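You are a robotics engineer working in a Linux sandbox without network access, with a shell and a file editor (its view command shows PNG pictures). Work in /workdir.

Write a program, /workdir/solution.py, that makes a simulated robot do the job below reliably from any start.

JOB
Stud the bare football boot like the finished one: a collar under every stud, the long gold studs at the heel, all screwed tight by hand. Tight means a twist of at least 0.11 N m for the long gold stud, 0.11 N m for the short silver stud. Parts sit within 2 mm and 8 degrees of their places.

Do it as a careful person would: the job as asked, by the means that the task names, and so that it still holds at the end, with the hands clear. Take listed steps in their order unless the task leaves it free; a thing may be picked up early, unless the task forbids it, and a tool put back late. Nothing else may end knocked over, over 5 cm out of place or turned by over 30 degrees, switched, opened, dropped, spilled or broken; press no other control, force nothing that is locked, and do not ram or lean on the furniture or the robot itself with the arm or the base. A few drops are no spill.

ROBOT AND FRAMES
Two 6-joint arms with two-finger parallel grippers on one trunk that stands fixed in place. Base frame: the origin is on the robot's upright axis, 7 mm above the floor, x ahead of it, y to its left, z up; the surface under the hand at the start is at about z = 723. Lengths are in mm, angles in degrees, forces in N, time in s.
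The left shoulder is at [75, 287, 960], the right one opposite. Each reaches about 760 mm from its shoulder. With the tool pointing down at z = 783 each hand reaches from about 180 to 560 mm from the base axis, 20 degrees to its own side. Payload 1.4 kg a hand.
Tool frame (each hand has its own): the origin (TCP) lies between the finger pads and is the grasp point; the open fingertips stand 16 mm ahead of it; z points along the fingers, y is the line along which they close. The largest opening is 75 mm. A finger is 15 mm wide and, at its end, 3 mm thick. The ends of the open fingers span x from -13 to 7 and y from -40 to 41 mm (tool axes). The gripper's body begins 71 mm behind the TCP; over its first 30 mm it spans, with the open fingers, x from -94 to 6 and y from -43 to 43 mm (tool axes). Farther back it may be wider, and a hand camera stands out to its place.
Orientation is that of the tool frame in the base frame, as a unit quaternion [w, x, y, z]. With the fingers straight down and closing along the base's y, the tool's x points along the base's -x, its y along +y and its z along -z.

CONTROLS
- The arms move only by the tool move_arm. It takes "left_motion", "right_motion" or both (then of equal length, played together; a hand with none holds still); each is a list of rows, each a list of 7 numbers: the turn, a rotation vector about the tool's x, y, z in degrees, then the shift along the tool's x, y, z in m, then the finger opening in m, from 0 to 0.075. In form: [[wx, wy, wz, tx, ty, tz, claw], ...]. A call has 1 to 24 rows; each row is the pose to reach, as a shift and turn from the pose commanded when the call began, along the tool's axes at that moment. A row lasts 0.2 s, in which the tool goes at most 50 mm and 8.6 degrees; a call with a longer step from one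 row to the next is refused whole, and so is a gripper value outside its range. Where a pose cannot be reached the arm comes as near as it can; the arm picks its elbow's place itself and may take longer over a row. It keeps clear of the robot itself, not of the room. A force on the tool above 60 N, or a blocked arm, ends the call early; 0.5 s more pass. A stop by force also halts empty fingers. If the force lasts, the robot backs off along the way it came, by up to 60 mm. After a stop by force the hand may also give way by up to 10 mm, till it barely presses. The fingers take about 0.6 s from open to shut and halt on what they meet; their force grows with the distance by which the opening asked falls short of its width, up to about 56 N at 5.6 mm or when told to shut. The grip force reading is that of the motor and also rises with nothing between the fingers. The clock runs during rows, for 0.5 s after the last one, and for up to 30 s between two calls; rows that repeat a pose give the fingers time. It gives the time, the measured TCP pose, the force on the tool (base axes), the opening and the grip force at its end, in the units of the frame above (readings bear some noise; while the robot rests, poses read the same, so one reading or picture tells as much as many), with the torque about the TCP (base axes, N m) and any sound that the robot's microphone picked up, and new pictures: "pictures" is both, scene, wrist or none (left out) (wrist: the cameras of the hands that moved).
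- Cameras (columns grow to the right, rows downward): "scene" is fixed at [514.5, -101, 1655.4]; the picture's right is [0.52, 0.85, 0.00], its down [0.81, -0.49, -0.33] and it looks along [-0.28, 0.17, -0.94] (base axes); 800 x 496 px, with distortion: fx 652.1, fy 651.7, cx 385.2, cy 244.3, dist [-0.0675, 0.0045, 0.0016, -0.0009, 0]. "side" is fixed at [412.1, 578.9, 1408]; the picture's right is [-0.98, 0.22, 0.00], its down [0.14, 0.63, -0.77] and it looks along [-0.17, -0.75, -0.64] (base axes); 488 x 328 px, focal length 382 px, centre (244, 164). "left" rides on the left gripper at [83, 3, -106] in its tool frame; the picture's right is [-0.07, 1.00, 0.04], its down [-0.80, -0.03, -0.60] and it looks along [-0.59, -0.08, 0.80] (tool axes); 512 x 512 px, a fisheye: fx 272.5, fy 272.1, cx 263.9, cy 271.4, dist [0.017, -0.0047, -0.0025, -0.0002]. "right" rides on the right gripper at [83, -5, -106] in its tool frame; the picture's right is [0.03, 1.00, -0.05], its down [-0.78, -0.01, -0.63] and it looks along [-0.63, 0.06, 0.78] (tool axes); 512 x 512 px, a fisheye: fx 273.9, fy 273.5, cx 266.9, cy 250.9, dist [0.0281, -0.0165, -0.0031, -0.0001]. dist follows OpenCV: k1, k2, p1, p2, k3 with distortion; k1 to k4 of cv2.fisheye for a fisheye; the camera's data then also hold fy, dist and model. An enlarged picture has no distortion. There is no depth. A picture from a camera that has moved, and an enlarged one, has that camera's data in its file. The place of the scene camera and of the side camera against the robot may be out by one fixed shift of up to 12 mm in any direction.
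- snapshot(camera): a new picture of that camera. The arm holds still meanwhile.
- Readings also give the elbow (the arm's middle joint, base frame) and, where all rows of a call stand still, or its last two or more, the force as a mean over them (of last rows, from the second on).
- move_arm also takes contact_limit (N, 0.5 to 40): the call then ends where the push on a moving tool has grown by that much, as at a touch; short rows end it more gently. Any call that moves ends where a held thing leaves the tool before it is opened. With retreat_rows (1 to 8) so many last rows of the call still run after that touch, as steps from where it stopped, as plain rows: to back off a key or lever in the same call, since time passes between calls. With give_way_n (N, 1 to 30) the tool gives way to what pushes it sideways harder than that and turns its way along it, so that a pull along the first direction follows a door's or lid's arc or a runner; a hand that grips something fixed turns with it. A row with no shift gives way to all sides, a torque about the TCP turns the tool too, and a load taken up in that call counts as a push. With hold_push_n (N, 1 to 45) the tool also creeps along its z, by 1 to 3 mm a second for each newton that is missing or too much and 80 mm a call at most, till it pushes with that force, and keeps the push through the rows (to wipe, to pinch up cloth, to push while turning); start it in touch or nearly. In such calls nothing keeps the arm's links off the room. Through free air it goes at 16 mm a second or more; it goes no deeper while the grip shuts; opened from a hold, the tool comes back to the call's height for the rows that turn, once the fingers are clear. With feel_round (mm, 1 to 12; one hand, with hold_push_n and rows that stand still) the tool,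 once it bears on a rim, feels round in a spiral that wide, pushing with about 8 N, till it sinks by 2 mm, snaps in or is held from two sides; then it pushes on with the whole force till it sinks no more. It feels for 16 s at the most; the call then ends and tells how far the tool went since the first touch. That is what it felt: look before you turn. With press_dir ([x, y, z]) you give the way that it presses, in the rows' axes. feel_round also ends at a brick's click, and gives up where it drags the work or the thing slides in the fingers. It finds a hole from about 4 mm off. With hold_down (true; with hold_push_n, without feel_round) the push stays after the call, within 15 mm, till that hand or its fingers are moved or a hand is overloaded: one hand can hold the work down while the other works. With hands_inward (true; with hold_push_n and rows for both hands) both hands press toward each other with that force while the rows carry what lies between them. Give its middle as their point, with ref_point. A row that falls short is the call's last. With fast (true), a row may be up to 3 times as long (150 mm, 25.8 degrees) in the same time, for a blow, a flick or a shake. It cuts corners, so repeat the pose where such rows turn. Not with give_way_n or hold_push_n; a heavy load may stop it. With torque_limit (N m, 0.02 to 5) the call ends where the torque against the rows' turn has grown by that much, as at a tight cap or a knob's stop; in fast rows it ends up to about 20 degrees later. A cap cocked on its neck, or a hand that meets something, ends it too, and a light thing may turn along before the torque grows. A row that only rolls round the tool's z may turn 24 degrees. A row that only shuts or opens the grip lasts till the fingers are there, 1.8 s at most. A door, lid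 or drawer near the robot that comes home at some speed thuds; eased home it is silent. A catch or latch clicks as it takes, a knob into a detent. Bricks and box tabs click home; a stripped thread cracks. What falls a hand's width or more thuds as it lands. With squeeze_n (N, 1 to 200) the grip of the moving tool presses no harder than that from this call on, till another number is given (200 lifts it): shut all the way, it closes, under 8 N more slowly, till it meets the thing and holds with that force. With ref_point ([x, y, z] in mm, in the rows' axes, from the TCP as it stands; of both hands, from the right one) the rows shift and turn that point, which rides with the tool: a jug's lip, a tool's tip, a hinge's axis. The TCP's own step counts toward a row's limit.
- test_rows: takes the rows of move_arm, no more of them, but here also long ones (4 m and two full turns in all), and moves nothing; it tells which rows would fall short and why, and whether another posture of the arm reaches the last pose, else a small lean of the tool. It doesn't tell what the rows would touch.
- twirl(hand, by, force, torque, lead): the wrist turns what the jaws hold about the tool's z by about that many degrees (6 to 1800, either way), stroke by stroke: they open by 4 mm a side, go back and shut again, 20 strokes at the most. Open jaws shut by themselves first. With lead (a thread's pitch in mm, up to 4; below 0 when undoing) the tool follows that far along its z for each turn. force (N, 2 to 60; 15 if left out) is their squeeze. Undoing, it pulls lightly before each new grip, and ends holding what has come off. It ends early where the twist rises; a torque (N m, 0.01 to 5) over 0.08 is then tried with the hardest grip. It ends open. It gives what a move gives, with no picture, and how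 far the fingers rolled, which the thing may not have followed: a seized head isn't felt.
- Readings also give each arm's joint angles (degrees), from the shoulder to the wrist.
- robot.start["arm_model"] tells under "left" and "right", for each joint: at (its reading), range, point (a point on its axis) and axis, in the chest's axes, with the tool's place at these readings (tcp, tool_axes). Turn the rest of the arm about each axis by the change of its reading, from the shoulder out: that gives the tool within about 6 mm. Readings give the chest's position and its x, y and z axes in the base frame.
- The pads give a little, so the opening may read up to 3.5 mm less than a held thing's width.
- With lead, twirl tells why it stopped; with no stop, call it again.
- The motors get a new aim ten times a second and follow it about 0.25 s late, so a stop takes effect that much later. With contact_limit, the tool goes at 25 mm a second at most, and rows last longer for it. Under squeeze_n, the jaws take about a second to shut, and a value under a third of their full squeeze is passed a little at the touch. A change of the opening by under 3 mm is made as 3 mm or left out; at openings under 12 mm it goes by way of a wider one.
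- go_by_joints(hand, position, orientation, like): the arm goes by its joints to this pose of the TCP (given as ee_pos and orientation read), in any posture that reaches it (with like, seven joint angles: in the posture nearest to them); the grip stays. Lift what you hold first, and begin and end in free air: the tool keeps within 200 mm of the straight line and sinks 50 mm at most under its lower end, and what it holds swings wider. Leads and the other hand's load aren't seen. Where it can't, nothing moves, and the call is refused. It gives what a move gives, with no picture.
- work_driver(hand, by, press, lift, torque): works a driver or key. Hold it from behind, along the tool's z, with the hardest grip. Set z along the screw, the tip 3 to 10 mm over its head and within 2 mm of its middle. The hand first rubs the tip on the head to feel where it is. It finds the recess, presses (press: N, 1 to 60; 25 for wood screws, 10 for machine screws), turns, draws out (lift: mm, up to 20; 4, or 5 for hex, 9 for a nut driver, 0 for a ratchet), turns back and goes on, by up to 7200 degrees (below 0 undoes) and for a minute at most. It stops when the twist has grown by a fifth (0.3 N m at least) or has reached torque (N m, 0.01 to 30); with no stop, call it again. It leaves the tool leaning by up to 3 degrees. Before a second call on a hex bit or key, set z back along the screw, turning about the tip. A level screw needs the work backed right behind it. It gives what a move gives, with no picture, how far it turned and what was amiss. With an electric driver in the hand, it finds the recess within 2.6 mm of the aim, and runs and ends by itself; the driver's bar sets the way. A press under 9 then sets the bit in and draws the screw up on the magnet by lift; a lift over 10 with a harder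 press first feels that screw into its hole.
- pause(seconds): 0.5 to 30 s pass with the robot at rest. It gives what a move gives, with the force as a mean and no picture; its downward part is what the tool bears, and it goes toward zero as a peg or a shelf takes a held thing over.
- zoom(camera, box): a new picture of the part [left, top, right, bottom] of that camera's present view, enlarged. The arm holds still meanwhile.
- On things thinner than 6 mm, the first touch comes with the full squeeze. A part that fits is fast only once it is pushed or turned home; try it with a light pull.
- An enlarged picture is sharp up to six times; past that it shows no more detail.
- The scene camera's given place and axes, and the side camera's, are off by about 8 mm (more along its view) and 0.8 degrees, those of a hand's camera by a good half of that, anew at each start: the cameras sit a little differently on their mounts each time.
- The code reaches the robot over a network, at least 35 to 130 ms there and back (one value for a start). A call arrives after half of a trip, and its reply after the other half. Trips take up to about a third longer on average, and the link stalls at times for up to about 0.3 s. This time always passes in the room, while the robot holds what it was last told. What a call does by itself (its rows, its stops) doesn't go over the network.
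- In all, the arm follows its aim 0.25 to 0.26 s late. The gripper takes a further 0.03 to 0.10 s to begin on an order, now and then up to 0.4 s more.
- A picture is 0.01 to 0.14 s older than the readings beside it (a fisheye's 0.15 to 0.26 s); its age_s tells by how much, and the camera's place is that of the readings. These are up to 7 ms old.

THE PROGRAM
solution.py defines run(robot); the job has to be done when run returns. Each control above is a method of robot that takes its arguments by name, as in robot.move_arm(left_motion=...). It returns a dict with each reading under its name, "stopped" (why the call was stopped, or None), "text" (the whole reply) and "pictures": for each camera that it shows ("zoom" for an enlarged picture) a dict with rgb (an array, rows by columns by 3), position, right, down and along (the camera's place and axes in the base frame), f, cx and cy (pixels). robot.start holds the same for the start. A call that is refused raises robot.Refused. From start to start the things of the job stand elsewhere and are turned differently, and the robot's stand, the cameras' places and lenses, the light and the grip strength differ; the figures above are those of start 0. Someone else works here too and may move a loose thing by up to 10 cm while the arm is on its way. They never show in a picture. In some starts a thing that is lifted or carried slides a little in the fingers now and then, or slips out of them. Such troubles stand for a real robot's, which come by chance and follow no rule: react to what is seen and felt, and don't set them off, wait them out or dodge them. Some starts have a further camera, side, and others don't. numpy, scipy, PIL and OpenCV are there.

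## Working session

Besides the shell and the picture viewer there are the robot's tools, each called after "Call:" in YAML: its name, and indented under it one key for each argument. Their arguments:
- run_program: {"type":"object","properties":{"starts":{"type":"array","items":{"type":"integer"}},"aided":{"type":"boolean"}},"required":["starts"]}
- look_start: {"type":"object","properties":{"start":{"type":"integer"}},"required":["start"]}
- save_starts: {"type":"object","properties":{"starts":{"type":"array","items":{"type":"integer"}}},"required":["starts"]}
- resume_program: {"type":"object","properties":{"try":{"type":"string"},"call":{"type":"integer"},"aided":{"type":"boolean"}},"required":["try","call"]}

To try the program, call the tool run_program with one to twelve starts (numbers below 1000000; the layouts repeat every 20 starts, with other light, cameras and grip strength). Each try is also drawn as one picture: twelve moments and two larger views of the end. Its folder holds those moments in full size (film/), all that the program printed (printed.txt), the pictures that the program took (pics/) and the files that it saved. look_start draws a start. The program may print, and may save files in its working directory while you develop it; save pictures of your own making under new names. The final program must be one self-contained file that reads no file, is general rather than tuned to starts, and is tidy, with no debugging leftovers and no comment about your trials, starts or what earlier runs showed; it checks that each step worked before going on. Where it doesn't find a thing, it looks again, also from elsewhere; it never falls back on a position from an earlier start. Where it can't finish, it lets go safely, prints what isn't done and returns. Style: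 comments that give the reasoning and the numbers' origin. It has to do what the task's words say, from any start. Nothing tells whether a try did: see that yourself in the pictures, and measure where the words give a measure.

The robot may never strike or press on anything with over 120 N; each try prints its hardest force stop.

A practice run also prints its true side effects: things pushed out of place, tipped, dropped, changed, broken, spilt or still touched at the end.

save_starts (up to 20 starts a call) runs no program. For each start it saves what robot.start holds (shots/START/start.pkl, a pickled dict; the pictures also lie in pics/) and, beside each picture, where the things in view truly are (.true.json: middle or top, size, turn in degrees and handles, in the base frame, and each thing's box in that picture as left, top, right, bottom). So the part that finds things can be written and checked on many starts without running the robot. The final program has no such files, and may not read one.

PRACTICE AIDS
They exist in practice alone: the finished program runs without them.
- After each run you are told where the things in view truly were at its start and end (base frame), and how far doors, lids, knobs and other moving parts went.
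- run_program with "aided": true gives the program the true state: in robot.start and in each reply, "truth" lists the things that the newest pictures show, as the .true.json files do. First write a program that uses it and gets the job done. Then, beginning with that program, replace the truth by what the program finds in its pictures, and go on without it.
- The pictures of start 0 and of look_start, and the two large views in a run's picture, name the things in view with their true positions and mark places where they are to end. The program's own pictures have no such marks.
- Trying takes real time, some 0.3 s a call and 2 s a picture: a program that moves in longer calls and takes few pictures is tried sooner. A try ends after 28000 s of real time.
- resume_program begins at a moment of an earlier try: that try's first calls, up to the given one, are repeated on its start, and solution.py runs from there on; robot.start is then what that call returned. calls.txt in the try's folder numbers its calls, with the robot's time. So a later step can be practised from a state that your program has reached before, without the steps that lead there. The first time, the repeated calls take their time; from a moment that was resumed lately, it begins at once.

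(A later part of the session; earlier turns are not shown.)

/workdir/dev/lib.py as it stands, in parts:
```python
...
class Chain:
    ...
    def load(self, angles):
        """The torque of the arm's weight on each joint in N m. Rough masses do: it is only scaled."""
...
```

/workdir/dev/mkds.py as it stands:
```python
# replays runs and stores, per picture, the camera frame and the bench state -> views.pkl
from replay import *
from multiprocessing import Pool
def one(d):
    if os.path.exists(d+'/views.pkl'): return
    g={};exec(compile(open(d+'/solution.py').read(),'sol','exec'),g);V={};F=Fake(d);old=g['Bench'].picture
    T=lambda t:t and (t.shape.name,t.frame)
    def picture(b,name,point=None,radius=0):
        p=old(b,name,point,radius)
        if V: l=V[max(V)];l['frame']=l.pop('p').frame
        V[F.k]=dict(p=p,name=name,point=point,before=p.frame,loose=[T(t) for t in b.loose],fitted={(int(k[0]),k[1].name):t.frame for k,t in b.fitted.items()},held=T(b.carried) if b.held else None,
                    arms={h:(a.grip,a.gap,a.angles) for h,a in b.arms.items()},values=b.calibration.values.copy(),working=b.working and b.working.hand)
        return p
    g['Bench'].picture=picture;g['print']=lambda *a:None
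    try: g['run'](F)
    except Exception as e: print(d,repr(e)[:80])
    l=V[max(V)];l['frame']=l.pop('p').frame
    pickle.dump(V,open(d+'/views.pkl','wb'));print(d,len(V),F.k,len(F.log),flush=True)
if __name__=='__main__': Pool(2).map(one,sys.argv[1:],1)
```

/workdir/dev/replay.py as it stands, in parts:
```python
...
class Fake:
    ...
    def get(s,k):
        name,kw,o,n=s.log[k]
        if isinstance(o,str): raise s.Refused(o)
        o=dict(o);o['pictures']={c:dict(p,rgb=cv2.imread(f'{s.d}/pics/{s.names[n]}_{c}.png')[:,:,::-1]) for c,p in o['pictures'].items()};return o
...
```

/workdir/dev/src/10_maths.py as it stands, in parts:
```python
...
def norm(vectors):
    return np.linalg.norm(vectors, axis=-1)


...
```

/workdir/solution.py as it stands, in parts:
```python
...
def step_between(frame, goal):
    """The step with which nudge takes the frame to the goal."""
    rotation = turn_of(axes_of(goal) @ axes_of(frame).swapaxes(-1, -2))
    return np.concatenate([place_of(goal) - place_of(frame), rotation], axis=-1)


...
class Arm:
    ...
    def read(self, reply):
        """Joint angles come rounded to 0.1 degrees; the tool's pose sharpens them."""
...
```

```bash
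cd /workdir; for d in runs/038_*; do cp -n solution.py $d/; done; (nohup dev/py dev/mkds.py runs/038_start{86,93,82,81,69,66,58,67,59,57,84,85} > /tmp/mkds.log 2>&1 &); for d in runs/038_*; do grep -B2 "trouble.*sits well" $d/trace.txt | grep held | sed "s/^/${d: -2} /" | sed -E 's/ +/ /g' | cut -c1-120; done; dev/py dev/along2.py 038 | awk 'NF!=16 || $4>0 || $10>1.3 || $10<-1.3 || $16>4 || $16=="nan"'
```

```text
58 [1060] held [38.2] [-0.35 0.01 -0.94 6.92 -0.05] gap 12.74
59 [982] held [31.2 3.7] [-0.17 -0.06 2.03 -0.17 -0.13] gap 13.02
66 [744] held [38.65] [ 0.13 -0.03 2.51 3.44 0.09] gap 12.75
66 [1517] held [42.2] [-0.67 -0.01 1.15 1.31 -0.5 ] gap 12.75
67 [911] held [39.1] [ 0.58 -0.01 2.34 1.56 -2.54] gap 12.85
69 [318] held [44.7] [-0.08 -0.1 1.08 1.03 -0.78] gap 12.80
69 [362] held [42.75] [ 0.62 -0.07 2.06 0.54 -0.79] gap 12.80
81 [1155] held [41.15] [ 0.11 -0.04 0.87 1.03 -1.12] gap 12.69
81 [1208] held [41.8] [ 1.12 -0.02 0.85 1.16 -1.04] gap 12.69
86 [402] held [40.5 19.34] [1.25 0.04 1.07 6.61 0.25] gap 12.71
86 [646] held [37.4] [-0.13 0.03 2.04 4.99 0.18] gap 12.71
86 [699] held [32.85] [ 1.78 0.06 0.47 0.41 -0.34] gap 12.71
86 [758] held [26.55 7.22 -2.85] [4.55 0.01 1.18 6.34 2.08] gap 12.71
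86 [1233] held [39.75] [-0.56 0.01 1.94 5.4 -0.17] gap 12.71
start k sock try gold hold gap corr dn err_a err_s err_z dnz tilt tilt2 pull
58 1392 3 0 1 42.8 11.1 2 -0.5 1.8 -0.1 0.9 -1.6 1 0 1.1
81 908 1 0 0 58 12.7 3.7 -0.3 1.4 -1.1 -0.8 -0.2 2 0 1.8
64 err 0.15 0.58 side 0.02 0.66
0 0.15 0.58
0.25 0.47 0.83
0.5 0.79 1.42
0.75 1.1 2.08
1 1.42 2.75
```

```bash
cd /workdir && grep SETBACK runs/038_start93/trace.txt runs/038_start86/trace.txt runs/038_start58/trace.txt | cut -c14-110; k=$(grep -m1 "could not be lined" runs/038_start93/trace.txt | sed -E 's/^\[([0-9]+).*/\1/'); dev/tr 038_start93 $((k-95)) $((k+75)) 'look|held|found' | cut -c1-110
```

```text
t93/trace.txt:[223] SETBACK the right arm cannot reach that far
t93/trace.txt:[791] SETBACK a short silver stud is no longer where it was seen
t93/trace.txt:[891] SETBACK a short silver stud could not be lined up with its socket
t93/trace.txt:[893] SETBACK the right hand has lost its hold
t93/trace.txt:[937] SETBACK a collar is gone from its socket
t93/trace.txt:[983] SETBACK the right hand has lost its hold
t93/trace.txt:[1033] SETBACK the right hand has lost its hold
t93/trace.txt:[1062] SETBACK a collar is no longer where it was seen
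t86/trace.txt:[403] SETBACK the long gold stud no longer sits well in the fingers
t86/trace.txt:[567] SETBACK a long gold stud is not on its socket
t86/trace.txt:[646] SETBACK the long gold stud no longer sits well in the fingers
t86/trace.txt:[699] SETBACK the long gold stud no longer sits well in the fingers
t86/trace.txt:[758] SETBACK the long gold stud no longer sits well in the fingers
t86/trace.txt:[808] SETBACK the fingers did not get down to their place
t86/trace.txt:[1233] SETBACK the short silver stud no longer sits well in the fingers
t86/trace.txt:[1999] SETBACK the fingers did not get down to their place
t58/trace.txt:[805] SETBACK the right arm did not get to its aim: stopped in row 21 (right hand):
t58/trace.txt:[1061] SETBACK the short silver stud no longer sits well in the fingers
[810] grasp right short silver stud [-124.28 -258.73 6.04] cost 6.61 gap 29 yaw -102.27 tilt -32.00 True
[813] examine short silver stud 56.80 [-.06 -.66 .06] [-.21 -.98 -.01] [-.22 -.97 .01]
[817] settle 1 [-.87 -.63 -.63 .1 -.15 .84]
[823] settle 3 [-.18 -.56 -.57 .25 -.2 .54]
[830] settle 7 [-.16 -.96 -.24 -.09 -.22 -.1]
[831] closed 12.76 21.20 [.89 -.37 .24 .19 -.14 .1]
[832] bring 1 short silver stud hold 57.78 run 11 corner [-1.84 . 12.81]
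[836] fitted collar 52.05 [.01 .26 -.58] [.52 -.02] free [.18 .26 -.62]
[838] off [1.74 6.37 32.63]
[841] off [-4.95 -2.18 4.38]
[844] off [-6.4 -1.63 7.37]
[849] settle 5 [.05 -.09 -.78 .43 1.77 -1.65]
[851] off [.81 1.12 6.75]
[858] settle 6 [.71 -1.05 4.41 -.18 1.39 -.91]
[860] off [.96 -.35 8.06]
[869] settle 6 [.89 -.07 8.14 1.39 2.25 -.39]
[871] off [-1.24 -.02 -1.52]
[874] off [-1.29 -.02 -1.46]
[877] off [-1.07 .02 -1.52]
[880] off [-1.25 -.02 -1.57]
[883] off [-1.2 -.06 -1.61]
[886] off [-1.18 -.04 -1.57]
[889] off [-1.01 -.07 -1.56]
[890] trouble a short silver stud could not be lined up with its socket
[891] SETBACK a short silver stud could not be lined up with its socket
[891] STEP 1 short silver stud time 1131.50
[893] SETBACK the right hand has lost its hold
[893] STEP 1 short silver stud time 1136.30
[915] grasp right short silver stud [-201.41 -212.57 -2.65] cost 7.04 gap 29 yaw 133.70 tilt -32.00 True
[919] examine short silver stud 50.30 [-.25 -.26 .11] [-.69 .72 .01] [-.7 .71 .01]
[922] settle 0 [-1.27 -.18 1.84 -.38 .44 -.22]
[929] settle 4 [.13 -.13 .14 -.35 .43 .65]
[931] settle 2 [.25 .19 -.05 -.53 .4 .53]
[932] closed 12.76 24.90 [.31 -.04 .05 -.09 .66 -.53]
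[933] bring 1 short silver stud hold 58.40 run 11 corner [-1.66 . 12.4]
[937] fitted collar -15.75 [.11 4.23 3.59] [-1.51 -1.29] free [.52 4.31 3.49]
[937] trouble a collar is gone from its socket
[937] SETBACK a collar is gone from its socket
[937] STEP 1 collar time 1201.10
[957] resting 58.40 -31.60 105 0 left []
[957] aside [-147. -380. .46] 100.00
[963] settle 1 [2.72 -.14 .39 -.05 .21 -.89]
[965] grasp right collar [58.58 -261.23 149.96] cost 100.86 gap 33 yaw .00 tilt 42.00 False
```

```bash
cd /workdir && cat dev/jogs.py; cat > dev/jl.py <<'E'
# joint log: aims and results of calls a..b
from replay import *
d='/workdir/runs/'+sys.argv[1];a,b=int(sys.argv[2]),int(sys.argv[3])
g={};exec(compile(open(d+'/solution.py').read(),'sol','exec'),g);F=Fake(d,b);A=g['Arm'];old=A.send;g['print']=lambda *a:None;oj=A.jog;st=[None]
def send(s,aims):
    q=s.angles;gr=s.grip;old(s,aims)
    if F.k>=a: print(F.k,len(F.log[F.k][1][s.hand+'_motion']),'q',q.round(0) if F.k==a else '','aim',np.array(aims)[0]-q,'last',np.array(aims)[-1]-q,'moved',s.angles-q,step_between(gr,s.grip)[:3].round(1),F.log[F.k][2]['time'])
A.send=send
try: g['run'](F)
except End: pass
E
timeout 500 dev/py dev/jl.py 038_start93 852 875 | sed -E 's/ +/ /g; s/\[ /[/g; s/ \]/]/g; s/([ [-])0\./\1./g'
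```

```text
# dev/py dev/jogs.py RUN -> jogs.pkl: every jog and follow of a run
from replay import *
from multiprocessing import Pool
def one(n):
    d='/workdir/runs/'+n
    if os.path.exists(d+'/jogs.pkl'): return
    g={};exec(compile(open(d+'/solution.py').read(),'sol','exec'),g);F=Fake(d);A=g['Arm'];jog=A.jog;J=[];g['print']=lambda *a:None
    def hook(s,step):
        b,k,f=s.angles,s.kick.copy(),s.friction.copy();jog(s,step);J.append((F.k,s.hand,b,step,s.angles-b,k,f))
    A.jog=hook
    try: g['run'](F)
    except Exception as e: print(repr(e)[:60])
    pickle.dump(J,open(d+'/jogs.pkl','wb'))
if __name__=='__main__': Pool(2).map(one,sys.argv[1:],1)
852 2 q [6. 56. 49. 37. 42. -44.] aim [-.02 -3.09 -.66 .14 2.61 .01] last [-.02 .07 -.66 .14 .11 .01] moved [. -.48 .66 -.19 .54 .] [-.8 -1.5 -.2] 1096.8
853 2 q aim [-.02 .16 -2.43 -1.94 -.11 .01] last [-.02 .16 -.73 .01 -.11 .01] moved [. -.07 .31 -.39 . .] [.2 . -.7] 1097.8
854 2 q aim [-.02 .16 -3.04 .14 -.11 .01] last [-.02 .16 -.82 .14 -.11 .01] moved [. .04 -.15 . . .] [.5 . .6] 1098.8
855 2 q aim [-.02 .16 -2.91 .14 -.11 .01] last [-.02 .16 -.75 .14 -.11 .01] moved [. . -. . . .] [. . -.] 1099.7
856 2 q aim [-.02 .16 -3.1 .14 -.11 .01] last [-.02 .16 -.75 .14 -.11 .01] moved [. . . . . .] [. . .] 1100.7
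857 2 q aim [-.02 .16 -3.29 .14 -.11 .01] last [-.02 .16 -.75 .14 -.11 .01] moved [. . -. . .05 .01] [.1 -.1 -.1] 1101.6
858 2 q aim [-.02 .16 -3.71 .14 -.11 2.58] last [-.02 .16 -.81 .14 -.11 .29] moved [. -.02 .57 -.5 . .69] [-1. .3 -2.7] 1102.7
861 2 q aim [-.02 .16 -.66 1.57 1.87 .01] last [-.02 .16 -.66 .29 . .01] moved [. .02 .61 -.58 .31 .01] [-.5 -.8 -4.5] 1104.0
862 2 q aim [-.02 -3.31 -.66 .14 -.11 2.93] last [-.02 -.05 -.66 .14 -.11 .4] moved [. -.36 .87 -.73 .09 .28] [-1.1 -.1 -1.5] 1105.0
863 2 q aim [-.02 -3.63 -.66 .14 -.11 1.8] last [-.02 -.13 -.66 .14 -.11 .06] moved [. -.03 . -.01 .12 .01] [.2 -.3 .1] 1105.9
864 2 q aim [-.02 -3.77 -.66 .14 -1.92 .01] last [-.02 -.11 -.66 .14 -.2 .01] moved [. -.03 .04 -.07 . .01] [.1 . .2] 1106.9
865 2 q aim [-.02 -3.94 -.66 .14 -2.25 .01] last [-.02 -.09 -.66 .14 -.21 .01] moved [. -.85 1.88 -1.69 . -.04] [-1. -. -1.2] 1107.8
866 2 q aim [-.02 .16 -2.85 .14 -.11 .01] last [-.02 .16 -.8 .14 -.11 .01] moved [. -.25 .62 -.71 . -.01] [.2 -. -.3] 1108.8
867 2 q aim [-.02 -3.57 -.66 .14 -2.65 .01] last [-.02 -.05 -.66 .14 -.23 .01] moved [. -.79 1.81 -1.7 . .05] [-.6 . -.7] 1109.8
868 2 q aim [-.02 .16 -3.16 .14 -.11 .01] last [-.02 .16 -.81 .14 -.11 .01] moved [. . . -.11 . .] [.4 -. .2] 1110.7
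869 2 q aim [-.02 -3.49 -.66 .14 -2.96 .01] last [-.02 -.09 -.66 .14 -.22 .01] moved [. -.02 .11 -.07 . .01] [-.2 -. -.4] 1111.7
872 8 q aim [-.02 -1.74 -.66 .14 -.11 .01] last [-.02 -.93 -.66 .14 -.11 .01] moved [. -.06 -.02 .03 . .] [.1 . .7] 1114.2
875 8 q aim [-.02 -1.74 -.66 .14 -.11 .01] last [-.02 -.93 -.66 .14 -.11 .01] moved [. -.07 .07 -.07 . .] [. . .4] 1116.8
```

```bash
cd /workdir && cat > dev/near.py <<'E'
# truth of the things near the TCP
import pickle,sys,numpy as np
d='/workdir/runs/'+sys.argv[1];log=pickle.load(open(d+'/log.pkl','rb'));h=sys.argv[2]
for k in map(int,sys.argv[3].split(',')):
    name,kw,o,n=log[k]
    p=next(log[j][2] for j in range(k,0,-1) if h+'_ee_pos' in log[j][2])
    print(k,name[:4],p[h+'_ee_pos'],p[h+'_contact_force'],p[h+'_grip_width'],[(x['name'].split()[1],*map(int,x['centre']),x['tilt']) for x in o.get('truth',[]) if np.linalg.norm(np.subtract(x['centre'],p[h+'_ee_pos']))<45],[(*map(int,x['centre']),x['yaw'],x['tilt']) for x in o.get('truth',[]) if 'bare' in x['name']])
E
dev/py dev/near.py 038_start93 right 839,842,849,852,853,857,858,861,862,865,869,872,890,891,892,893; dev/tr 038_start93 849 872 'settle' | cut -c1-120;  dev/py dev/replay.py 038_start93 4 400 850 851 860 871
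```

```text
839 move [640.8, -136.7, 919.2] [-7.2, 0.7, -1.6] 12.2 [('collar', 649, -168, 889, 0), ('collar', 647, -122, 889, 0), ('silver', 648, -128, 904, 2)] [(617, -98, 815, -85.0, 0)]
842 move [639.1, -136.9, 919.7] [11.3, -1.0, 4.6] 12.2 [('collar', 649, -168, 889, 0), ('collar', 647, -122, 889, 0), ('silver', 646, -128, 904, 2)] [(617, -98, 815, -85.0, 0)]
849 move [640.6, -131.4, 920.3] [-1.0, 0.2, -0.5] 12.2 [('collar', 647, -121, 889, 0), ('silver', 647, -121, 906, 0)] [(617, -98, 815, -85.0, 0)]
852 move [639.8, -131.8, 921.0] [12.1, -0.6, 2.9] 12.2 [('collar', 647, -121, 889, 0), ('silver', 646, -123, 906, 0)] [(617, -98, 815, -85.0, 0)]
853 move [640.1, -131.8, 920.5] [-6.1, 1.2, -1.6] 12.2 [('collar', 647, -121, 889, 0), ('silver', 647, -122, 905, 0)] [(617, -98, 815, -85.0, 0)]
857 move [640.5, -131.3, 920.6] [10.8, -0.1, 1.1] 12.2 [('collar', 647, -121, 889, 0), ('silver', 647, -122, 906, 0)] [(617, -98, 815, -85.0, 0)]
858 move [639.6, -131.0, 918.6] [3.2, 0.7, 0.7] 12.2 [('collar', 647, -121, 889, 0), ('silver', 646, -122, 903, 0)] [(617, -98, 815, -85.0, 0)]
861 move [639.8, -132.1, 914.5] [11.8, -0.1, 2.3] 11.0 [('collar', 648, -168, 889, 0), ('collar', 647, -122, 889, 0), ('silver', 647, -122, 898, 0)] [(617, -98, 815, -85.0, 0)]
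862 move [639.6, -132.6, 914.5] [-1.3, 0.7, -2.5] 10.6 [('collar', 648, -168, 889, 0), ('collar', 647, -122, 889, 0), ('silver', 647, -122, 898, 0)] [(617, -98, 815, -85.0, 0)]
865 move [639.7, -133.6, 914.8] [5.1, 0.9, -1.4] 10.6 [('collar', 648, -168, 889, 0), ('collar', 647, -122, 889, 0), ('silver', 647, -122, 898, 0)] [(617, -98, 815, -85.0, 0)]
869 move [639.3, -132.5, 914.3] [2.2, 0.4, -0.3] 10.6 [('collar', 648, -168, 889, 0), ('collar', 647, -122, 889, 0), ('silver', 647, -122, 898, 0)] [(617, -98, 815, -85.0, 0)]
872 move [639.5, -132.5, 915.2] [12.8, -0.3, -0.7] 10.6 [('collar', 648, -168, 889, 0), ('collar', 647, -122, 889, 0), ('silver', 647, -122, 898, 0)] [(617, -98, 815, -85.0, 0)]
890 move [639.2, -132.9, 915.4] [14.6, 0.7, 0.6] 10.4 [('collar', 648, -168, 889, 0), ('collar', 647, -122, 889, 0), ('silver', 647, -122, 898, 0)] [(616, -98, 815, -85.0, 0)]
891 move [639.1, -133.1, 915.4] [9.8, 0.6, -1.9] 10.4 [('collar', 648, -168, 889, 0), ('collar', 647, -122, 889, 0), ('silver', 647, -122, 898, 0)] [(616, -98, 815, -85.0, 0)]
892 move [628.5, -136.4, 921.8] [-6.0, 1.3, -6.2] 10.4 [('collar', 637, -169, 894, 4), ('collar', 637, -123, 894, 4), ('silver', 636, -123, 903, 4)] [(611, -98, 818, -85.0, 4)]
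893 move [602.5, -250.1, 976.6] [0.2, 0.9, -0.7] 0.0 [] [(616, -131, 815, -111.0, 0)]
[850] look 7 missing -4 [-1.02 .36 -1.89] boot [.11 3. .19]
[851] held [38. 4.25] [1.48 -.05 -.56 1.47 -1.31] gap 12.76
[851] off [.81 1.12 6.75]
[859] look 7 missing -6 [2.24 .15 4.11] boot [-.05 2.58 .07]
[860] held [31.85 .13] [1.76 .04 -.51 1.38 -1.4] gap 12.76
[860] off [.96 -.35 8.06]
[870] look 4 missing 0 [.05 -.52 -.15] boot [.06 2.73 -.01]
[871] held [37.55 14.41] [1.44 . -1.68 1.65 .18] gap 11.08
[871] off [-1.24 -.02 -1.52]
```

View /tmp/m.png

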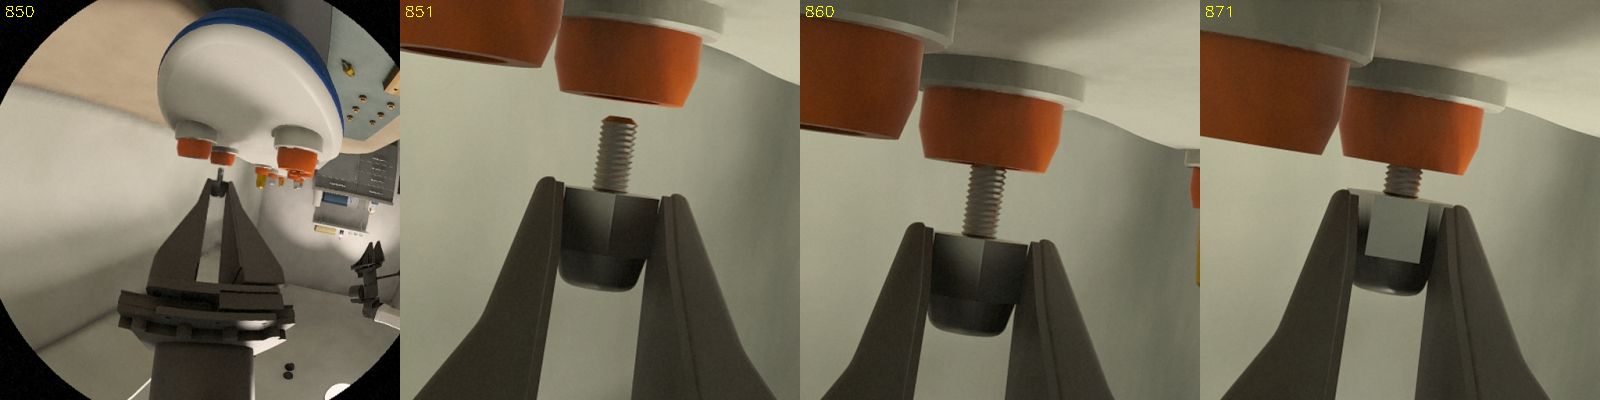

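```bash
cd /workdir && ls dev dev/src && wc -l dev/src/* && ls runs | tail -15
```

```text
dev:
along.py
along2.py
ba.py
base0.py
boot.py
build.py
cal.py
call.py
depth.py
dn.py
ds.py
e1.py
e2.py
e3.py
e4.py
e5.py
e6.py
e7.py
e8.py
fr.py
g.py
h1.py
h2.py
jg.py
jl.py
jogs.py
kin.py
lg.py
lib.py
lk.py
marks.py
mkds.py
mkexp.py
mkresume.py
mkstate.py
mont.py
ms.py
near.py
py
rec.py
replay.py
resume.py
rng.py
rng2.py
rng3.py
rng4.py
se.py
sk.py
snaps.py
src
st.py
state.b64
state.py
stop.py
sub.py
t1.py
t10.py
t11.py
t2.py
t3.py
t4.py
t5.py
t6.py
t7.py
t8.py
t9.py
tight.py
tr
tru.py
tt.py
u2.py
util.py
vis0.py
x1.py
x1p.py

dev/src:
10_maths.py
20_shapes.py
30_pictures.py
40_chain.py
45_calibration.py
50_arm.py
60_space.py
65_parts.py
70_bench.py
75_search.py
80_plans.py
85_handling.py
90_fitting.py
95_job.py
   113 dev/src/10_maths.py
   128 dev/src/20_shapes.py
   228 dev/src/30_pictures.py
    63 dev/src/40_chain.py
   202 dev/src/45_calibration.py
   241 dev/src/50_arm.py
   185 dev/src/60_space.py
    74 dev/src/65_parts.py
   301 dev/src/70_bench.py
    78 dev/src/75_search.py
   210 dev/src/80_plans.py
   153 dev/src/85_handling.py
   255 dev/src/90_fitting.py
    85 dev/src/95_job.py
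  2316 total
036_start72
036_start73
037_start58
038_start57
038_start58
038_start59
038_start66
038_start67
038_start69
038_start81
038_start82
038_start84
038_start85
038_start86
038_start93
```

```bash
cd /workdir && cat dev/src/90_fitting*
```

```text
# ---------------------------------------------------------------------------------------------
# Fitting collars and studs
# ---------------------------------------------------------------------------------------------

LEAD = 0.8  # mm a turn, as on any M5 thread
TIGHT = 0.16  # N m: the 0.11 that is asked for, and twice the scatter of the reading
BRISK = 1.35  # the pace at which a stroke takes nearly the 8.6 degrees that a row allows


def see_fitted(bench, socket, shape, height):
    """Looks at the part that should be on a socket at about that height; None if it is not there or not upright."""
    picture = bench.look(bench.sockets[socket] + (height + 4) * Z)
    at = bench.sockets[socket] + height * Z
    ahead = unit((at - place_of(picture.frame)) * [1, 1, 0])
    spins = [0] if shape is COLLAR else range(0, 60, 6)
    _, guess, moved = picture.best_match([Thing(shape, pose(about(Z, spin), at)) for spin in spins], 5)
    part = picture.fit(picture.slid(guess, moved, ahead), [0.1, 0.5, 1, 4, 2, 10], np.c_[ahead, np.cross(Z, ahead), Z])
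    #P A = np.c_[ahead, np.cross(Z, ahead), Z]; free = picture.fit(part, [2, .5, 1, 1, 1, 3], A)
    #P P('    fitted', shape.name[:6], picture.evidence(part), (place_of(part.frame) - bench.sockets[socket]) @ A, np.degrees(part.axis @ A)[:2], 'free', (place_of(free.frame) - bench.sockets[socket]) @ A)
    off = norm((place_of(part.frame) - at)[:2])
    return part if picture.evidence(part) > SEEN / 2 and off < 2 and part.axis[2] > np.cos(np.radians(8)) else None


def collar_sits(bench, socket):
    collar = see_fitted(bench, socket, COLLAR, 0)
    return collar and abs(height_of(collar)) < 1.5


def height_of(thing):
    """How far it is over the sockets."""
    return thing.frame[2, 3] - SOCKETS[0, 2]


def bring(bench, socket, count):
    """Takes the held part near its socket. Gives a grip frame in which its lower end is on the bush, and
    from which the hand can go on clockwise through so many poses."""
    held, grip = bench.held, pose(attitude(0, hold_of(bench.held) + LEANS[bench.held.shape]))
    grip = shift(BUSH.top * Z - carry(grip @ held.frame, held.shape.bottom * Z)) @ grip
    grips = swing(bench, bench.working, socket, grip, count).grips
    #P P(' bring', socket, held.shape.name, 'hold', hold_of(held), 'run', len(grips), 'corner', place_of(grip))
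    if len(grips) < count:
        raise Setback(f"the {held.shape.name} cannot be brought to its socket the way it is held")
    grip = stretch(bench, socket, grips, count)[0]
    bench.approach(grip, [held])
    return grip


def lower_onto(bench, socket, grip, offset, leeway):
    """Lines the held part up over the bush, by eye, and lets it down. It is to land at an offset from
    the bush's middle, give or take the leeway ahead and sideways."""
    arm, as_taken, shape, (ahead, side, _) = bench.working, bench.held, bench.held.shape, level_axes(grip).T
    up, hover = -unit(arm.slopes(angles=arm.path(grip))[:3, 1]), 5 if shape is COLLAR else 8
    axes = np.c_[unit(np.cross(side, up)), unit(np.cross(up, np.cross(side, up))), up]
    for look in range(12):
        see_held(bench, as_taken)
        top, end = bench.sockets[socket] + BUSH.top * Z + offset, bench.held.frame @ shift(shape.bottom * Z)
        goal = pose(attitude(yaw_of(ahead), hold_of(bench.held) + LEANS[shape]) @ axes_of(end), top + hover * up)
        off = (place_of(arm.grip @ end) - top) @ axes
        #P P('   off', off)
        if off[2] < hover - 3:  # it might catch on the bush or in the collar
            arm.sink(off[2] - hover - 2)
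        elif norm(step_between(arm.grip @ end, goal)[:5] / [11, 11, 11, 5, 5]) > 1:  # a shorter glide would overshoot
            arm.glide(shift(up) @ goal @ inverse(end), 0.25)
        elif norm(off[:2] / leeway) > 1 + look / 5:
            arm.settle(goal, [*leeway, 1.5, 2.5, 2, 5], axes, end, tries=7)
        else:
            break
    else:
        raise Setback(f"a {shape.name} could not be lined up with its socket")
    arm.sink(off[2] + (7 if shape is COLLAR else 4))
    #P P('   down', (place_of(arm.grip @ end) - top + offset) @ level_axes(grip))
    check_grip(bench)


def slides_on(bench, socket):
    """Pushes a collar that leans on the bush's near edge ahead. That edge then lies in its bore and
    guides it; let straight down, it would have to be right to within 0.3 mm."""
    for push in range(3):
        if push:
            bench.working.sink(7, ahead=1.5)
        collar, top = bench.carried, bench.sockets[socket] + BUSH.top * Z
        #P P('   slid', (place_of(collar.frame) - top) @ level_axes(bench.working.grip), bench.working.grip[2, 3] - SOCKETS[0, 2])
        if norm((place_of(collar.frame) - top)[:2]) > 3.5:
            return False
        if height_of(collar) < BUSH.top - (1.7 if push else 2.5):  # by leaning alone it gets 1 to 2 mm down
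            return True
    return bench.working.grip[2, 3] < SOCKETS[0, 2] + 1  # it is caught, but the fingertips bear on the socket


def fit_collar(bench, socket):
    arm, grip = bench.working, bring(bench, socket, 1)
    for aside in (0, 0.7, -0.7):
        lower_onto(bench, socket, grip, aside * grip[:3, 1] - 1.2 * arm.outward, [0.6, 0.25])
        if slides_on(bench, socket):
            break
        arm.sink(-8)
    else:
        raise Setback("a collar does not go over its bush")
    bench.fitted[socket, COLLAR], bench.held = Thing(COLLAR, shift(bench.sockets[socket] - SINK * Z)), None
    arm.relax()
    arm.set_fingers(OPEN)
    if not collar_sits(bench, socket):
        del bench.fitted[socket, COLLAR]
        raise Setback("a collar did not stay on its socket")


def comes_off(bench, socket):
    """A light pull on a gripped stud: the soft arm makes a few newtons of an aim that lies 8 mm higher."""
    arm, before = bench.working, bench.working.grip
    arm.sink(-8)
    #P P('   pull', step_between(before, arm.grip), arm.gap)
    if step_between(before, arm.grip)[2] < 4:
        arm.relax()
        return False
    bench.held = as_held(bench.fitted.pop((socket, STUDS[socket])), before)
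    return True


def start_thread(bench, socket):
    """Stands the held stud on its bush and turns it, pressing lightly, till the thread has caught."""
    arm, shape, grip = bench.working, bench.held.shape, bring(bench, socket, 7)
    for ahead in (0, 1.2, -1.2, 2.4, -2.4):  # along the line of sight, where the camera is least sure
        if not collar_sits(bench, socket):  # a stud that misses can flick it off
            bench.loose.append(bench.fitted.pop((socket, COLLAR)))
            raise Setback("a collar is gone from its socket")
        lower_onto(bench, socket, grip, ahead * level_axes(grip)[:, 0], [0.35, 0.25])
        held, tip = bench.held, carry(bench.carried.frame, shape.bottom * Z)
        if tip[2] < SOCKETS[0, 2] + BUSH.top + 2.2:  # or it has landed on the collar
            # From here on the stud may be fast, and whatever goes wrong, the hand must let go before it leaves.
            bench.fitted[socket, shape], bench.held = bench.carried, None
            #P g = arm.grip
            arm.follow(arm.path(pose(about(Z, -10.0 * np.arange(1, 7)), tip) @ shift(-tip) @ arm.grip), press=3)
            #P P('   turned', carry(arm.grip @ inverse(g), tip) - bench.sockets[socket] - BUSH.top * Z, arm.gap)
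            if not comes_off(bench, socket):
                return
            bench.held = held
        arm.sink(-25)
    raise Setback(f"the thread of a {shape.name} does not catch")


def fit_part(bench, socket, shape):
    """Puts the held part on its socket. One that is lost on the way may have dropped there, straight
    or askew; it is then taken up again for the next try."""
    try:
        (fit_collar if shape is COLLAR else start_thread)(bench, socket)
    except Setback as trouble:
        #P P('  trouble', trouble)
        arm, part = bench.working, set_on(shape, bench.sockets[socket])
        if (socket, shape) not in bench.fitted and (arm.gap < 4 or not bench.held):
            bench.held = None
            bench.loose.append(part)
            arm.set_fingers(OPEN)
            grasp = best_grasp(bench, arm, part, holds_for(part))
            if grasp:
                bench.approach(grasp.grip, [part], grasp.gap)
                if has_its_colour(bench.look(part.waist), part):
                    pick_up(bench, grasp)
        elif bench.held and norm(bench.carried.waist - part.waist) < 12:
            arm.sink(-12)  # straight up, or it would drag the boot along
        raise trouble


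def tighten(arm, stroke):
    """Turns the gripped stud in steps of 5 degrees till it stands fast, so that its corners force the jaws
    apart or off it. Gives the greatest twist on it, or None if it ran free. Joint friction shows in the
    torque, so the readings taken while it runs free are the zero."""
    path, closed, twist = arm.path(stroke), arm.gap, 0
    for before, after in zip(path, path[1:]):
        arm.sides = np.sign(after - before)
        for angles in ((before + after) / 2, after):
            with suppress(Slip):
                arm.send([arm.leading(angles) + arm.pressing(0.7, angles)])  # or the pads ride up off the flats
            reading = arm.reply[arm.hand + "_moment"][2]
            twist, closed = max(twist, reading - np.median(arm.idle_twists)), min(closed, arm.gap)
            #P TW.append((reading, float(round(arm.gap, 1))))
            if not HEX_FLATS - 2.5 < arm.gap < closed + 0.55 or twist > 2 * TIGHT:
                arm.relax()
                return twist
            arm.idle_twists.append(reading)
    return None


def go_to_stud(bench, socket):
    """Has a hand that can turn the started stud go there. Gives its stroke, with the socket for its origin."""
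    stud = bench.fitted[socket, STUDS[socket]]
    for arm in (bench.working, bench.other(bench.working)):
        bench.take_up(arm)
        arm.set_fingers(OPEN)
        stroke = best_stroke(bench, arm, socket)
        if stroke is not None:
            #P P(' stroke', arm.hand, len(stroke), np.degrees(np.arcsin(-stroke[0][2, 0])), yaw_of(level_axes(stroke[0])[:, 0]))
            if norm(place_of(arm.grip) - stud.waist) > 12:
                grip = shift(bench.sockets[socket] + 2 * Z) @ stroke[0]
                bench.approach(grip, [stud])
                come_down(bench, grip, stud)
            return stroke
    raise Setback(f"no hand can turn a {stud.shape.name}")


def screw_down(bench, socket):
    """Runs a started stud down stroke by stroke, and tightens it."""
    poses = go_to_stud(bench, socket)
    arm, shape, turns = bench.working, STUDS[socket], len(poses) // 6 / 6
    height = height_of(bench.fitted[socket, shape])
    heights, lift, squeeze, home = [], 0, 35, bench.sockets[socket]

    def stroke():
        return shift(bench.sockets[socket] + (max(height + 2 - TURNING_HEIGHT, 0) + lift) * Z) @ poses

    for _ in range(int(12 / turns)):  # twice the turns that the thread has left
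        arm.set_fingers(OPEN)
        back = np.arange(norm(step_between(arm.grip, stroke())).argmin(), -1, -1)
        arm.follow(arm.path(shift(np.outer(np.minimum(back, 2), Z)) @ stroke()[back]), BRISK)
        stud = see_fitted(bench, socket, shape, height)
        if stud:
            bench.fitted[socket, shape], height = stud, height_of(stud)
        heights.append(height)
        stalled = not stud or (len(heights) > 1 / turns and heights[-1 - round(1 / turns)] - height < LEAD / 3)
        running = height - SEAT > LEAD * turns + 0.15 and not stalled
        arm.settle(stroke()[0], [1.3, 1.1, 1.2, 3, 3, 4] if running else [1, 0.8, 1, 2, 2, 3], level_axes(poses[0]))
        arm.set_fingers(0, 12 if running else squeeze)
        #P P('   closed', arm.gap, 'height', height, running, arm.reply['time'])
        if arm.gap < 4:
            del bench.fitted[socket, shape]
            raise Setback(f"a {shape.name} is not on its socket")
        if arm.gap > HEX_CORNERS + 0.5 and lift < 2:  # the fingertips have caught the collar
            lift += 0.5
        elif stalled and comes_off(bench, socket):
            raise Setback(f"the thread of a {shape.name} has not caught")
        elif running:
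            # No stroke is quite round, and the light boot would creep along if they did not draw it back.
            way = np.linspace(0, np.clip(0.7 * (home - bench.sockets[socket]), -3, 3), len(poses))
            with suppress(Slip):
                arm.follow(arm.path(shift(way) @ stroke())[1:], BRISK, press=1)
            #P P('   ran', step_between(stroke()[-1], arm.grip)[:3], arm.gap, arm.reply[arm.hand + '_moment'][2])
            height -= LEAD * turns
        elif (twist := tighten(arm, stroke())) is not None:
            #P P('   tighten', twist, np.array(TW[-6:]).T.tolist(), len(TW), np.median(arm.idle_twists)); TW.clear()
            if twist >= TIGHT:
                return twist
            squeeze = 55
    raise Setback(f"a {shape.name} does not get tight")


def check_seat(bench, socket):
    """Lets go of a tight stud and makes sure that it is down on its collar."""
    shape = STUDS[socket]
    bench.working.set_fingers(OPEN)
    stud = see_fitted(bench, socket, shape, SEAT)
    collar = bench.fitted[socket, COLLAR]
    if not (stud and abs(height_of(stud) - SEAT) < 1 and has_its_colour(bench.look(collar.waist), collar, if_hidden=True)):
        raise Setback(f"a {shape.name} stands fast, but not on its collar")
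    bench.fitted[socket, shape] = stud
```

```bash
cd /workdir && cat dev/src/85_handling* dev/src/95_job*
```

```text
# ---------------------------------------------------------------------------------------------
# Taking parts up and putting them down
# ---------------------------------------------------------------------------------------------

CARRYING_SQUEEZE = 24  # N


def gripping(arm, shape):
    """Whether the fingers have closed on such a part across its axis. The pads give by 1 to 2 mm."""
    return 14 < arm.gap < 19 if shape is COLLAR else HEX_FLATS - 2.2 < arm.gap < HEX_CORNERS + 0.5


def examine(bench, part):
    """Looks closely at a loose part and gives it as it is now."""
    seen, evidence = recognise(bench.look(part.waist), part.shape, part.waist, 8)
    #P P('  examine', part.shape.name, evidence, seen.waist - part.waist, part.axis, seen.axis)
    back = bench.working.angles
    if evidence < 2 * SEEN and bench.get_in_sight(part.waist):  # a finger or the rack may hide it from here
        again = recognise(bench.look(part.waist), part.shape, part.waist, 12)
        seen, evidence = max((seen, evidence), again, key=lambda find: find[1])
        #P P('  again', again[1], again[0].waist - part.waist, again[0].axis)
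        bench.travel(bench.working, back)
    if evidence < SEEN:
        bench.loose.remove(part)
        bench.phantoms.append(part)
        raise Setback(f"a {part.shape.name} is no longer where it was seen")
    if part in STOCK and norm(seen.waist - part.waist) < 2.5:
        return part
    bench.loose[bench.loose.index(part)] = seen
    return seen


def close_in(bench, grasp, socket):
    """Goes over the part and looks at it, till the grasp planned for what it sees is the one at hand.
    Gives None if this hand cannot get at it after all."""
    for _ in range(4):
        #P P(' grasp', grasp.arm.hand, grasp.part.shape.name, grasp.part.waist, 'cost', grasp.cost, 'gap', grasp.gap, 'yaw', yaw_of(level_axes(grasp.grip)[:, 0]), 'tilt', np.degrees(np.arcsin(-grasp.grip[2, 0])), grasp.direct)
        bench.approach(grasp.grip, [grasp.part], grasp.gap)
        earlier, part = grasp, examine(bench, grasp.part)
        grasp = choose_grasp(bench, [grasp.arm], [part], socket, like=earlier.grip)
        if not grasp and norm(part.waist - earlier.part.waist) < 2:
            return earlier._replace(part=part, direct=False)
        if not grasp or norm(step_between(earlier.grip, grasp.grip)) < 9:
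            return grasp
    raise Setback(f"it is not clear how a {grasp.part.shape.name} lies")


def come_down(bench, grip, part):
    """Takes the hand the last way to a grip frame round a part, lining it up before the fingertips pass it."""
    arm, axes, relative = bench.working, level_axes(grip), inverse(part.frame) @ grip
    halfway = 15 * unit(place_of(arm.grip) - place_of(grip))
    # Once the fingertips touch the floor they stick, so they are lined up again just above it.
    for short, pace, tolerance in ((halfway, 0.3, [1.5, 1, 2, 3, 3, 3]), (2 * Z, 0.15, [0.5, 0.8, 0.8, 2, 2, 3])):
        arm.glide(shift(short) @ part.frame @ relative, pace)
        bench.look(part.waist)
        arm.settle(shift(short) @ part.frame @ relative, tolerance, axes, tries=9)
    if arm.settle(part.frame @ relative, [0.9, 1.2, 0.55, 2, 2, 3], axes, tries=8) > 3.5:
        raise Setback("the fingers did not get down to their place")


def pick_up(bench, grasp):
    arm, part = grasp.arm, grasp.part
    bench.misses.append(grasp.grip)
    come_down(bench, grasp.grip, part)
    arm.set_fingers(0, CARRYING_SQUEEZE)
    #P P('  closed', arm.gap, arm.reply[arm.hand + '_grip_force'], step_between(grasp.grip, arm.grip))
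    if arm.gap < 4 or (grasp.direct and not gripping(arm, part.shape)):
        arm.set_fingers(grasp.gap)
        raise Setback(f"the fingers did not get hold of a {part.shape.name}")
    bench.misses.pop()
    bench.loose.remove(part)
    bench.held = as_held(part, arm.grip)
    if stance(part) == 0:
        arm.glide(shift((THREAD_LENGTH + 3) * Z) @ arm.grip, 0.15)  # straight off its peg or out of its hole
    bench.withdraw(arm)


def check_grip(bench):
    if bench.working.gap < 4:
        name, bench.held = bench.held.shape.name, None
        raise Setback(f"a {name} slipped out of the fingers")


def sits_well(bench):
    """Whether the held part is still held across its axis, and not so deep that the fingertips would land first."""
    return gripping(bench.working, bench.held.shape) and place_of(inverse(bench.held.frame))[2] > -2.5


def see_held(bench, as_taken):
    """Takes the hand's bearings and measures how the part sits in the fingers, where it may have slid
    or swung. Each look starts from the part as it was taken, so that errors do not add up."""
    check_grip(bench)
    arm, picture = bench.working, bench.look(place_of(bench.carried.frame))
    part, side = Thing(as_taken.shape, arm.grip @ as_taken.frame), arm.grip[:3, 1]
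    ahead = unit(np.cross(side, np.cross(part.waist - place_of(picture.frame), side)))
    axes, fits = np.c_[ahead, side, np.cross(ahead, side)], []
    # An outline looks much the same from a little above and from below, so a swing only counts if it is
    # large and explains the picture clearly better than none.
    for swings, trust in (([0], 1), ([12, 20, 28, 38], 0.85), ([-12, -20, -28, -38], 0.85)):
        swing, spin = grid(swings, [0] if part.shape is COLLAR else range(0, 60, 10))
        frames = pose(about(side, swing), part.waist) @ shift(-part.waist) @ part.frame @ pose(about(Z, spin))
        _, guess, moved = picture.best_match([Thing(part.shape, frame) for frame in frames], 10)
        fit = picture.fit(picture.slid(guess, moved, ahead), [1, 0.5, 1, 1, 0.5 if trust == 1 else 4, 3], axes)
        if trust == 1 or fit.axis @ part.axis < np.cos(np.radians(9)):
            fits.append((trust * picture.evidence(fit), fit))
    seen = max(fits, key=lambda pair: pair[0])[1]
    #P P('    held', np.array([f[0] for f in fits]), (step_between(part.frame @ shift(4 * Z), seen.frame @ shift(4 * Z)).reshape(2, 3) @ axes).ravel()[:5], 'gap', arm.gap)
    bench.held = Thing(part.shape, inverse(arm.grip) @ seen.frame) if picture.evidence(seen) > SEEN else as_taken
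    if bench.held is as_taken or not sits_well(bench):
        raise Setback(f"the {part.shape.name} no longer sits well in the fingers")


def set_aside(bench, socket):
    """Puts the held part down where it is easier to take."""
    check_grip(bench)
    arm, grip = bench.working, resting_place(bench, socket)
    #P P(' aside', place_of(grip), yaw_of(level_axes(grip)[:, 0]))
    bench.approach(grip, [bench.held])
    check_grip(bench)
    arm.glide(shift(4 * Z) @ grip, 0.25)
    bench.look(bench.carried.waist)
    arm.settle(grip, [4, 4, 0.6, 3, 3, 3], tries=6)
    bench.loose.append(bench.carried)
    bench.held = None
    arm.set_fingers(arm.gap + 14)
    bench.withdraw(arm)


def fetch(bench, socket, shape):
    """Ends with a part of that kind in a hand that can set it on the socket."""
    for _ in range(6):
        if not any(part.shape is shape for part in bench.loose):
            search_by_hand(bench, shape)
        parts = [part for part in bench.loose if part.shape is shape]
        parts = list(filter(on_a_socket, parts)) or parts  # one that was left there is in the way
        if not parts:
            raise Setback(f"no loose {shape.name} is to be seen")
        grasp = choose_grasp(bench, [bench.working, bench.other(bench.working)], parts, socket)
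        grasp = grasp or grasp_neighbour(bench, parts)
        if not grasp:
            bench.phantoms += parts  # what seems to lie out of reach may be a trick of the light
            raise Setback(f"no hand can get at a {shape.name}")
        known = grasp.arm in bench.surveyed  # if not, the plan is made anew with the arm as it truly is
        bench.take_up(grasp.arm)
        grasp = known and close_in(bench, grasp, socket)
        if grasp:
            pick_up(bench, grasp)
            if grasp.direct:
                return
            set_aside(bench, socket)
    raise Setback(f"no {shape.name} could be taken the right way round")


# ---------------------------------------------------------------------------------------------
# The job
# ---------------------------------------------------------------------------------------------

NAMES = [f"{row} {place}" for row in ("far", "near") for place in ("heel", "middle", "toe")]
PATIENCE = 6  # setbacks at one step before it is left undone


def take_stock(bench):
    """Gets the hands out of the way and finds the board and the loose parts."""
    arm = bench.working or bench.arms["right"]
    if arm.gap < 4:
        bench.held = None
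    if not bench.held and arm.opening == 0:
        arm.set_fingers(OPEN)
    bench.take_up(arm)
    search_from_above(bench)


def do_step(bench, socket, shape, setbacks):
    if (socket, shape) not in bench.fitted:
        # A part that is still in the hand gets a second try if its hold will do; after that it is taken afresh.
        if bench.held and not (bench.held.shape is shape and setbacks % 2 and sits_well(bench)
                               and ease(bench, bench.working, socket, shape, hold_of(bench.held))):
            set_aside(bench, socket)
        if not bench.held:
            fetch(bench, socket, shape)
        fit_part(bench, socket, shape)
    if shape is not COLLAR:
        twist = screw_down(bench, socket)
        check_seat(bench, socket)
        bench.tight.add(socket)
        print(f"{NAMES[socket]}: {shape.name} on its collar, twisted with {twist:.2f} N m")


def steps_left(bench):
    """Collars before studs, and far sockets first, so that the hand need not reach over a stud."""
    order = np.argsort(-norm(SOCKETS - bench.shoulder(bench.arms["right"])))
    return ([(socket, COLLAR) for socket in order if (socket, COLLAR) not in bench.fitted]
            + [(socket, STUDS[socket]) for socket in order if socket not in bench.tight])


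def do_job(bench):
    setbacks, up_to_date = Counter(), False
    while True:
        steps = [(socket, shape) for socket, shape in steps_left(bench)
                 if setbacks[socket, shape] < PATIENCE and (shape is COLLAR or (socket, COLLAR) in bench.fitted)]
        if not steps:
            return
        try:
            #P P('STEP', steps[0][0], steps[0][1].name, 'time', bench.arms['right'].reply['time'])
            if not up_to_date:
                take_stock(bench)
            do_step(bench, *steps[0], setbacks[steps[0]])
            up_to_date = True
        except (Setback, bench.robot.Refused) as trouble:
            print(f"{NAMES[steps[0][0]]}: {trouble}")
            #P P('SETBACK', trouble); LIMIT(sum(setbacks.values()))
            setbacks[steps[0]] += 1
            up_to_date = False


def stand_clear(bench):
    """Puts down what is still held, lets go and folds the arms."""
    arm = bench.working
    try:
        if bench.held and arm.gap > 4:
            set_aside(bench, 0)
        arm.set_fingers(OPEN)
        bench.park(arm)
    except (Setback, bench.robot.Refused) as trouble:
        print(f"The {arm.hand} hand is not back at rest: {trouble}")


def run(robot):
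    bench = Bench(robot)
    try:
        bench.begin()
        do_job(bench)
    except (Setback, robot.Refused) as trouble:
        print(trouble)
    if bench.working:
        stand_clear(bench)
    undone = [f"{NAMES[socket]} {shape.name}" for socket, shape in steps_left(bench)]
    print("Not done: " + ", ".join(undone) if undone else "All six studs are on their collars and tight.")
```

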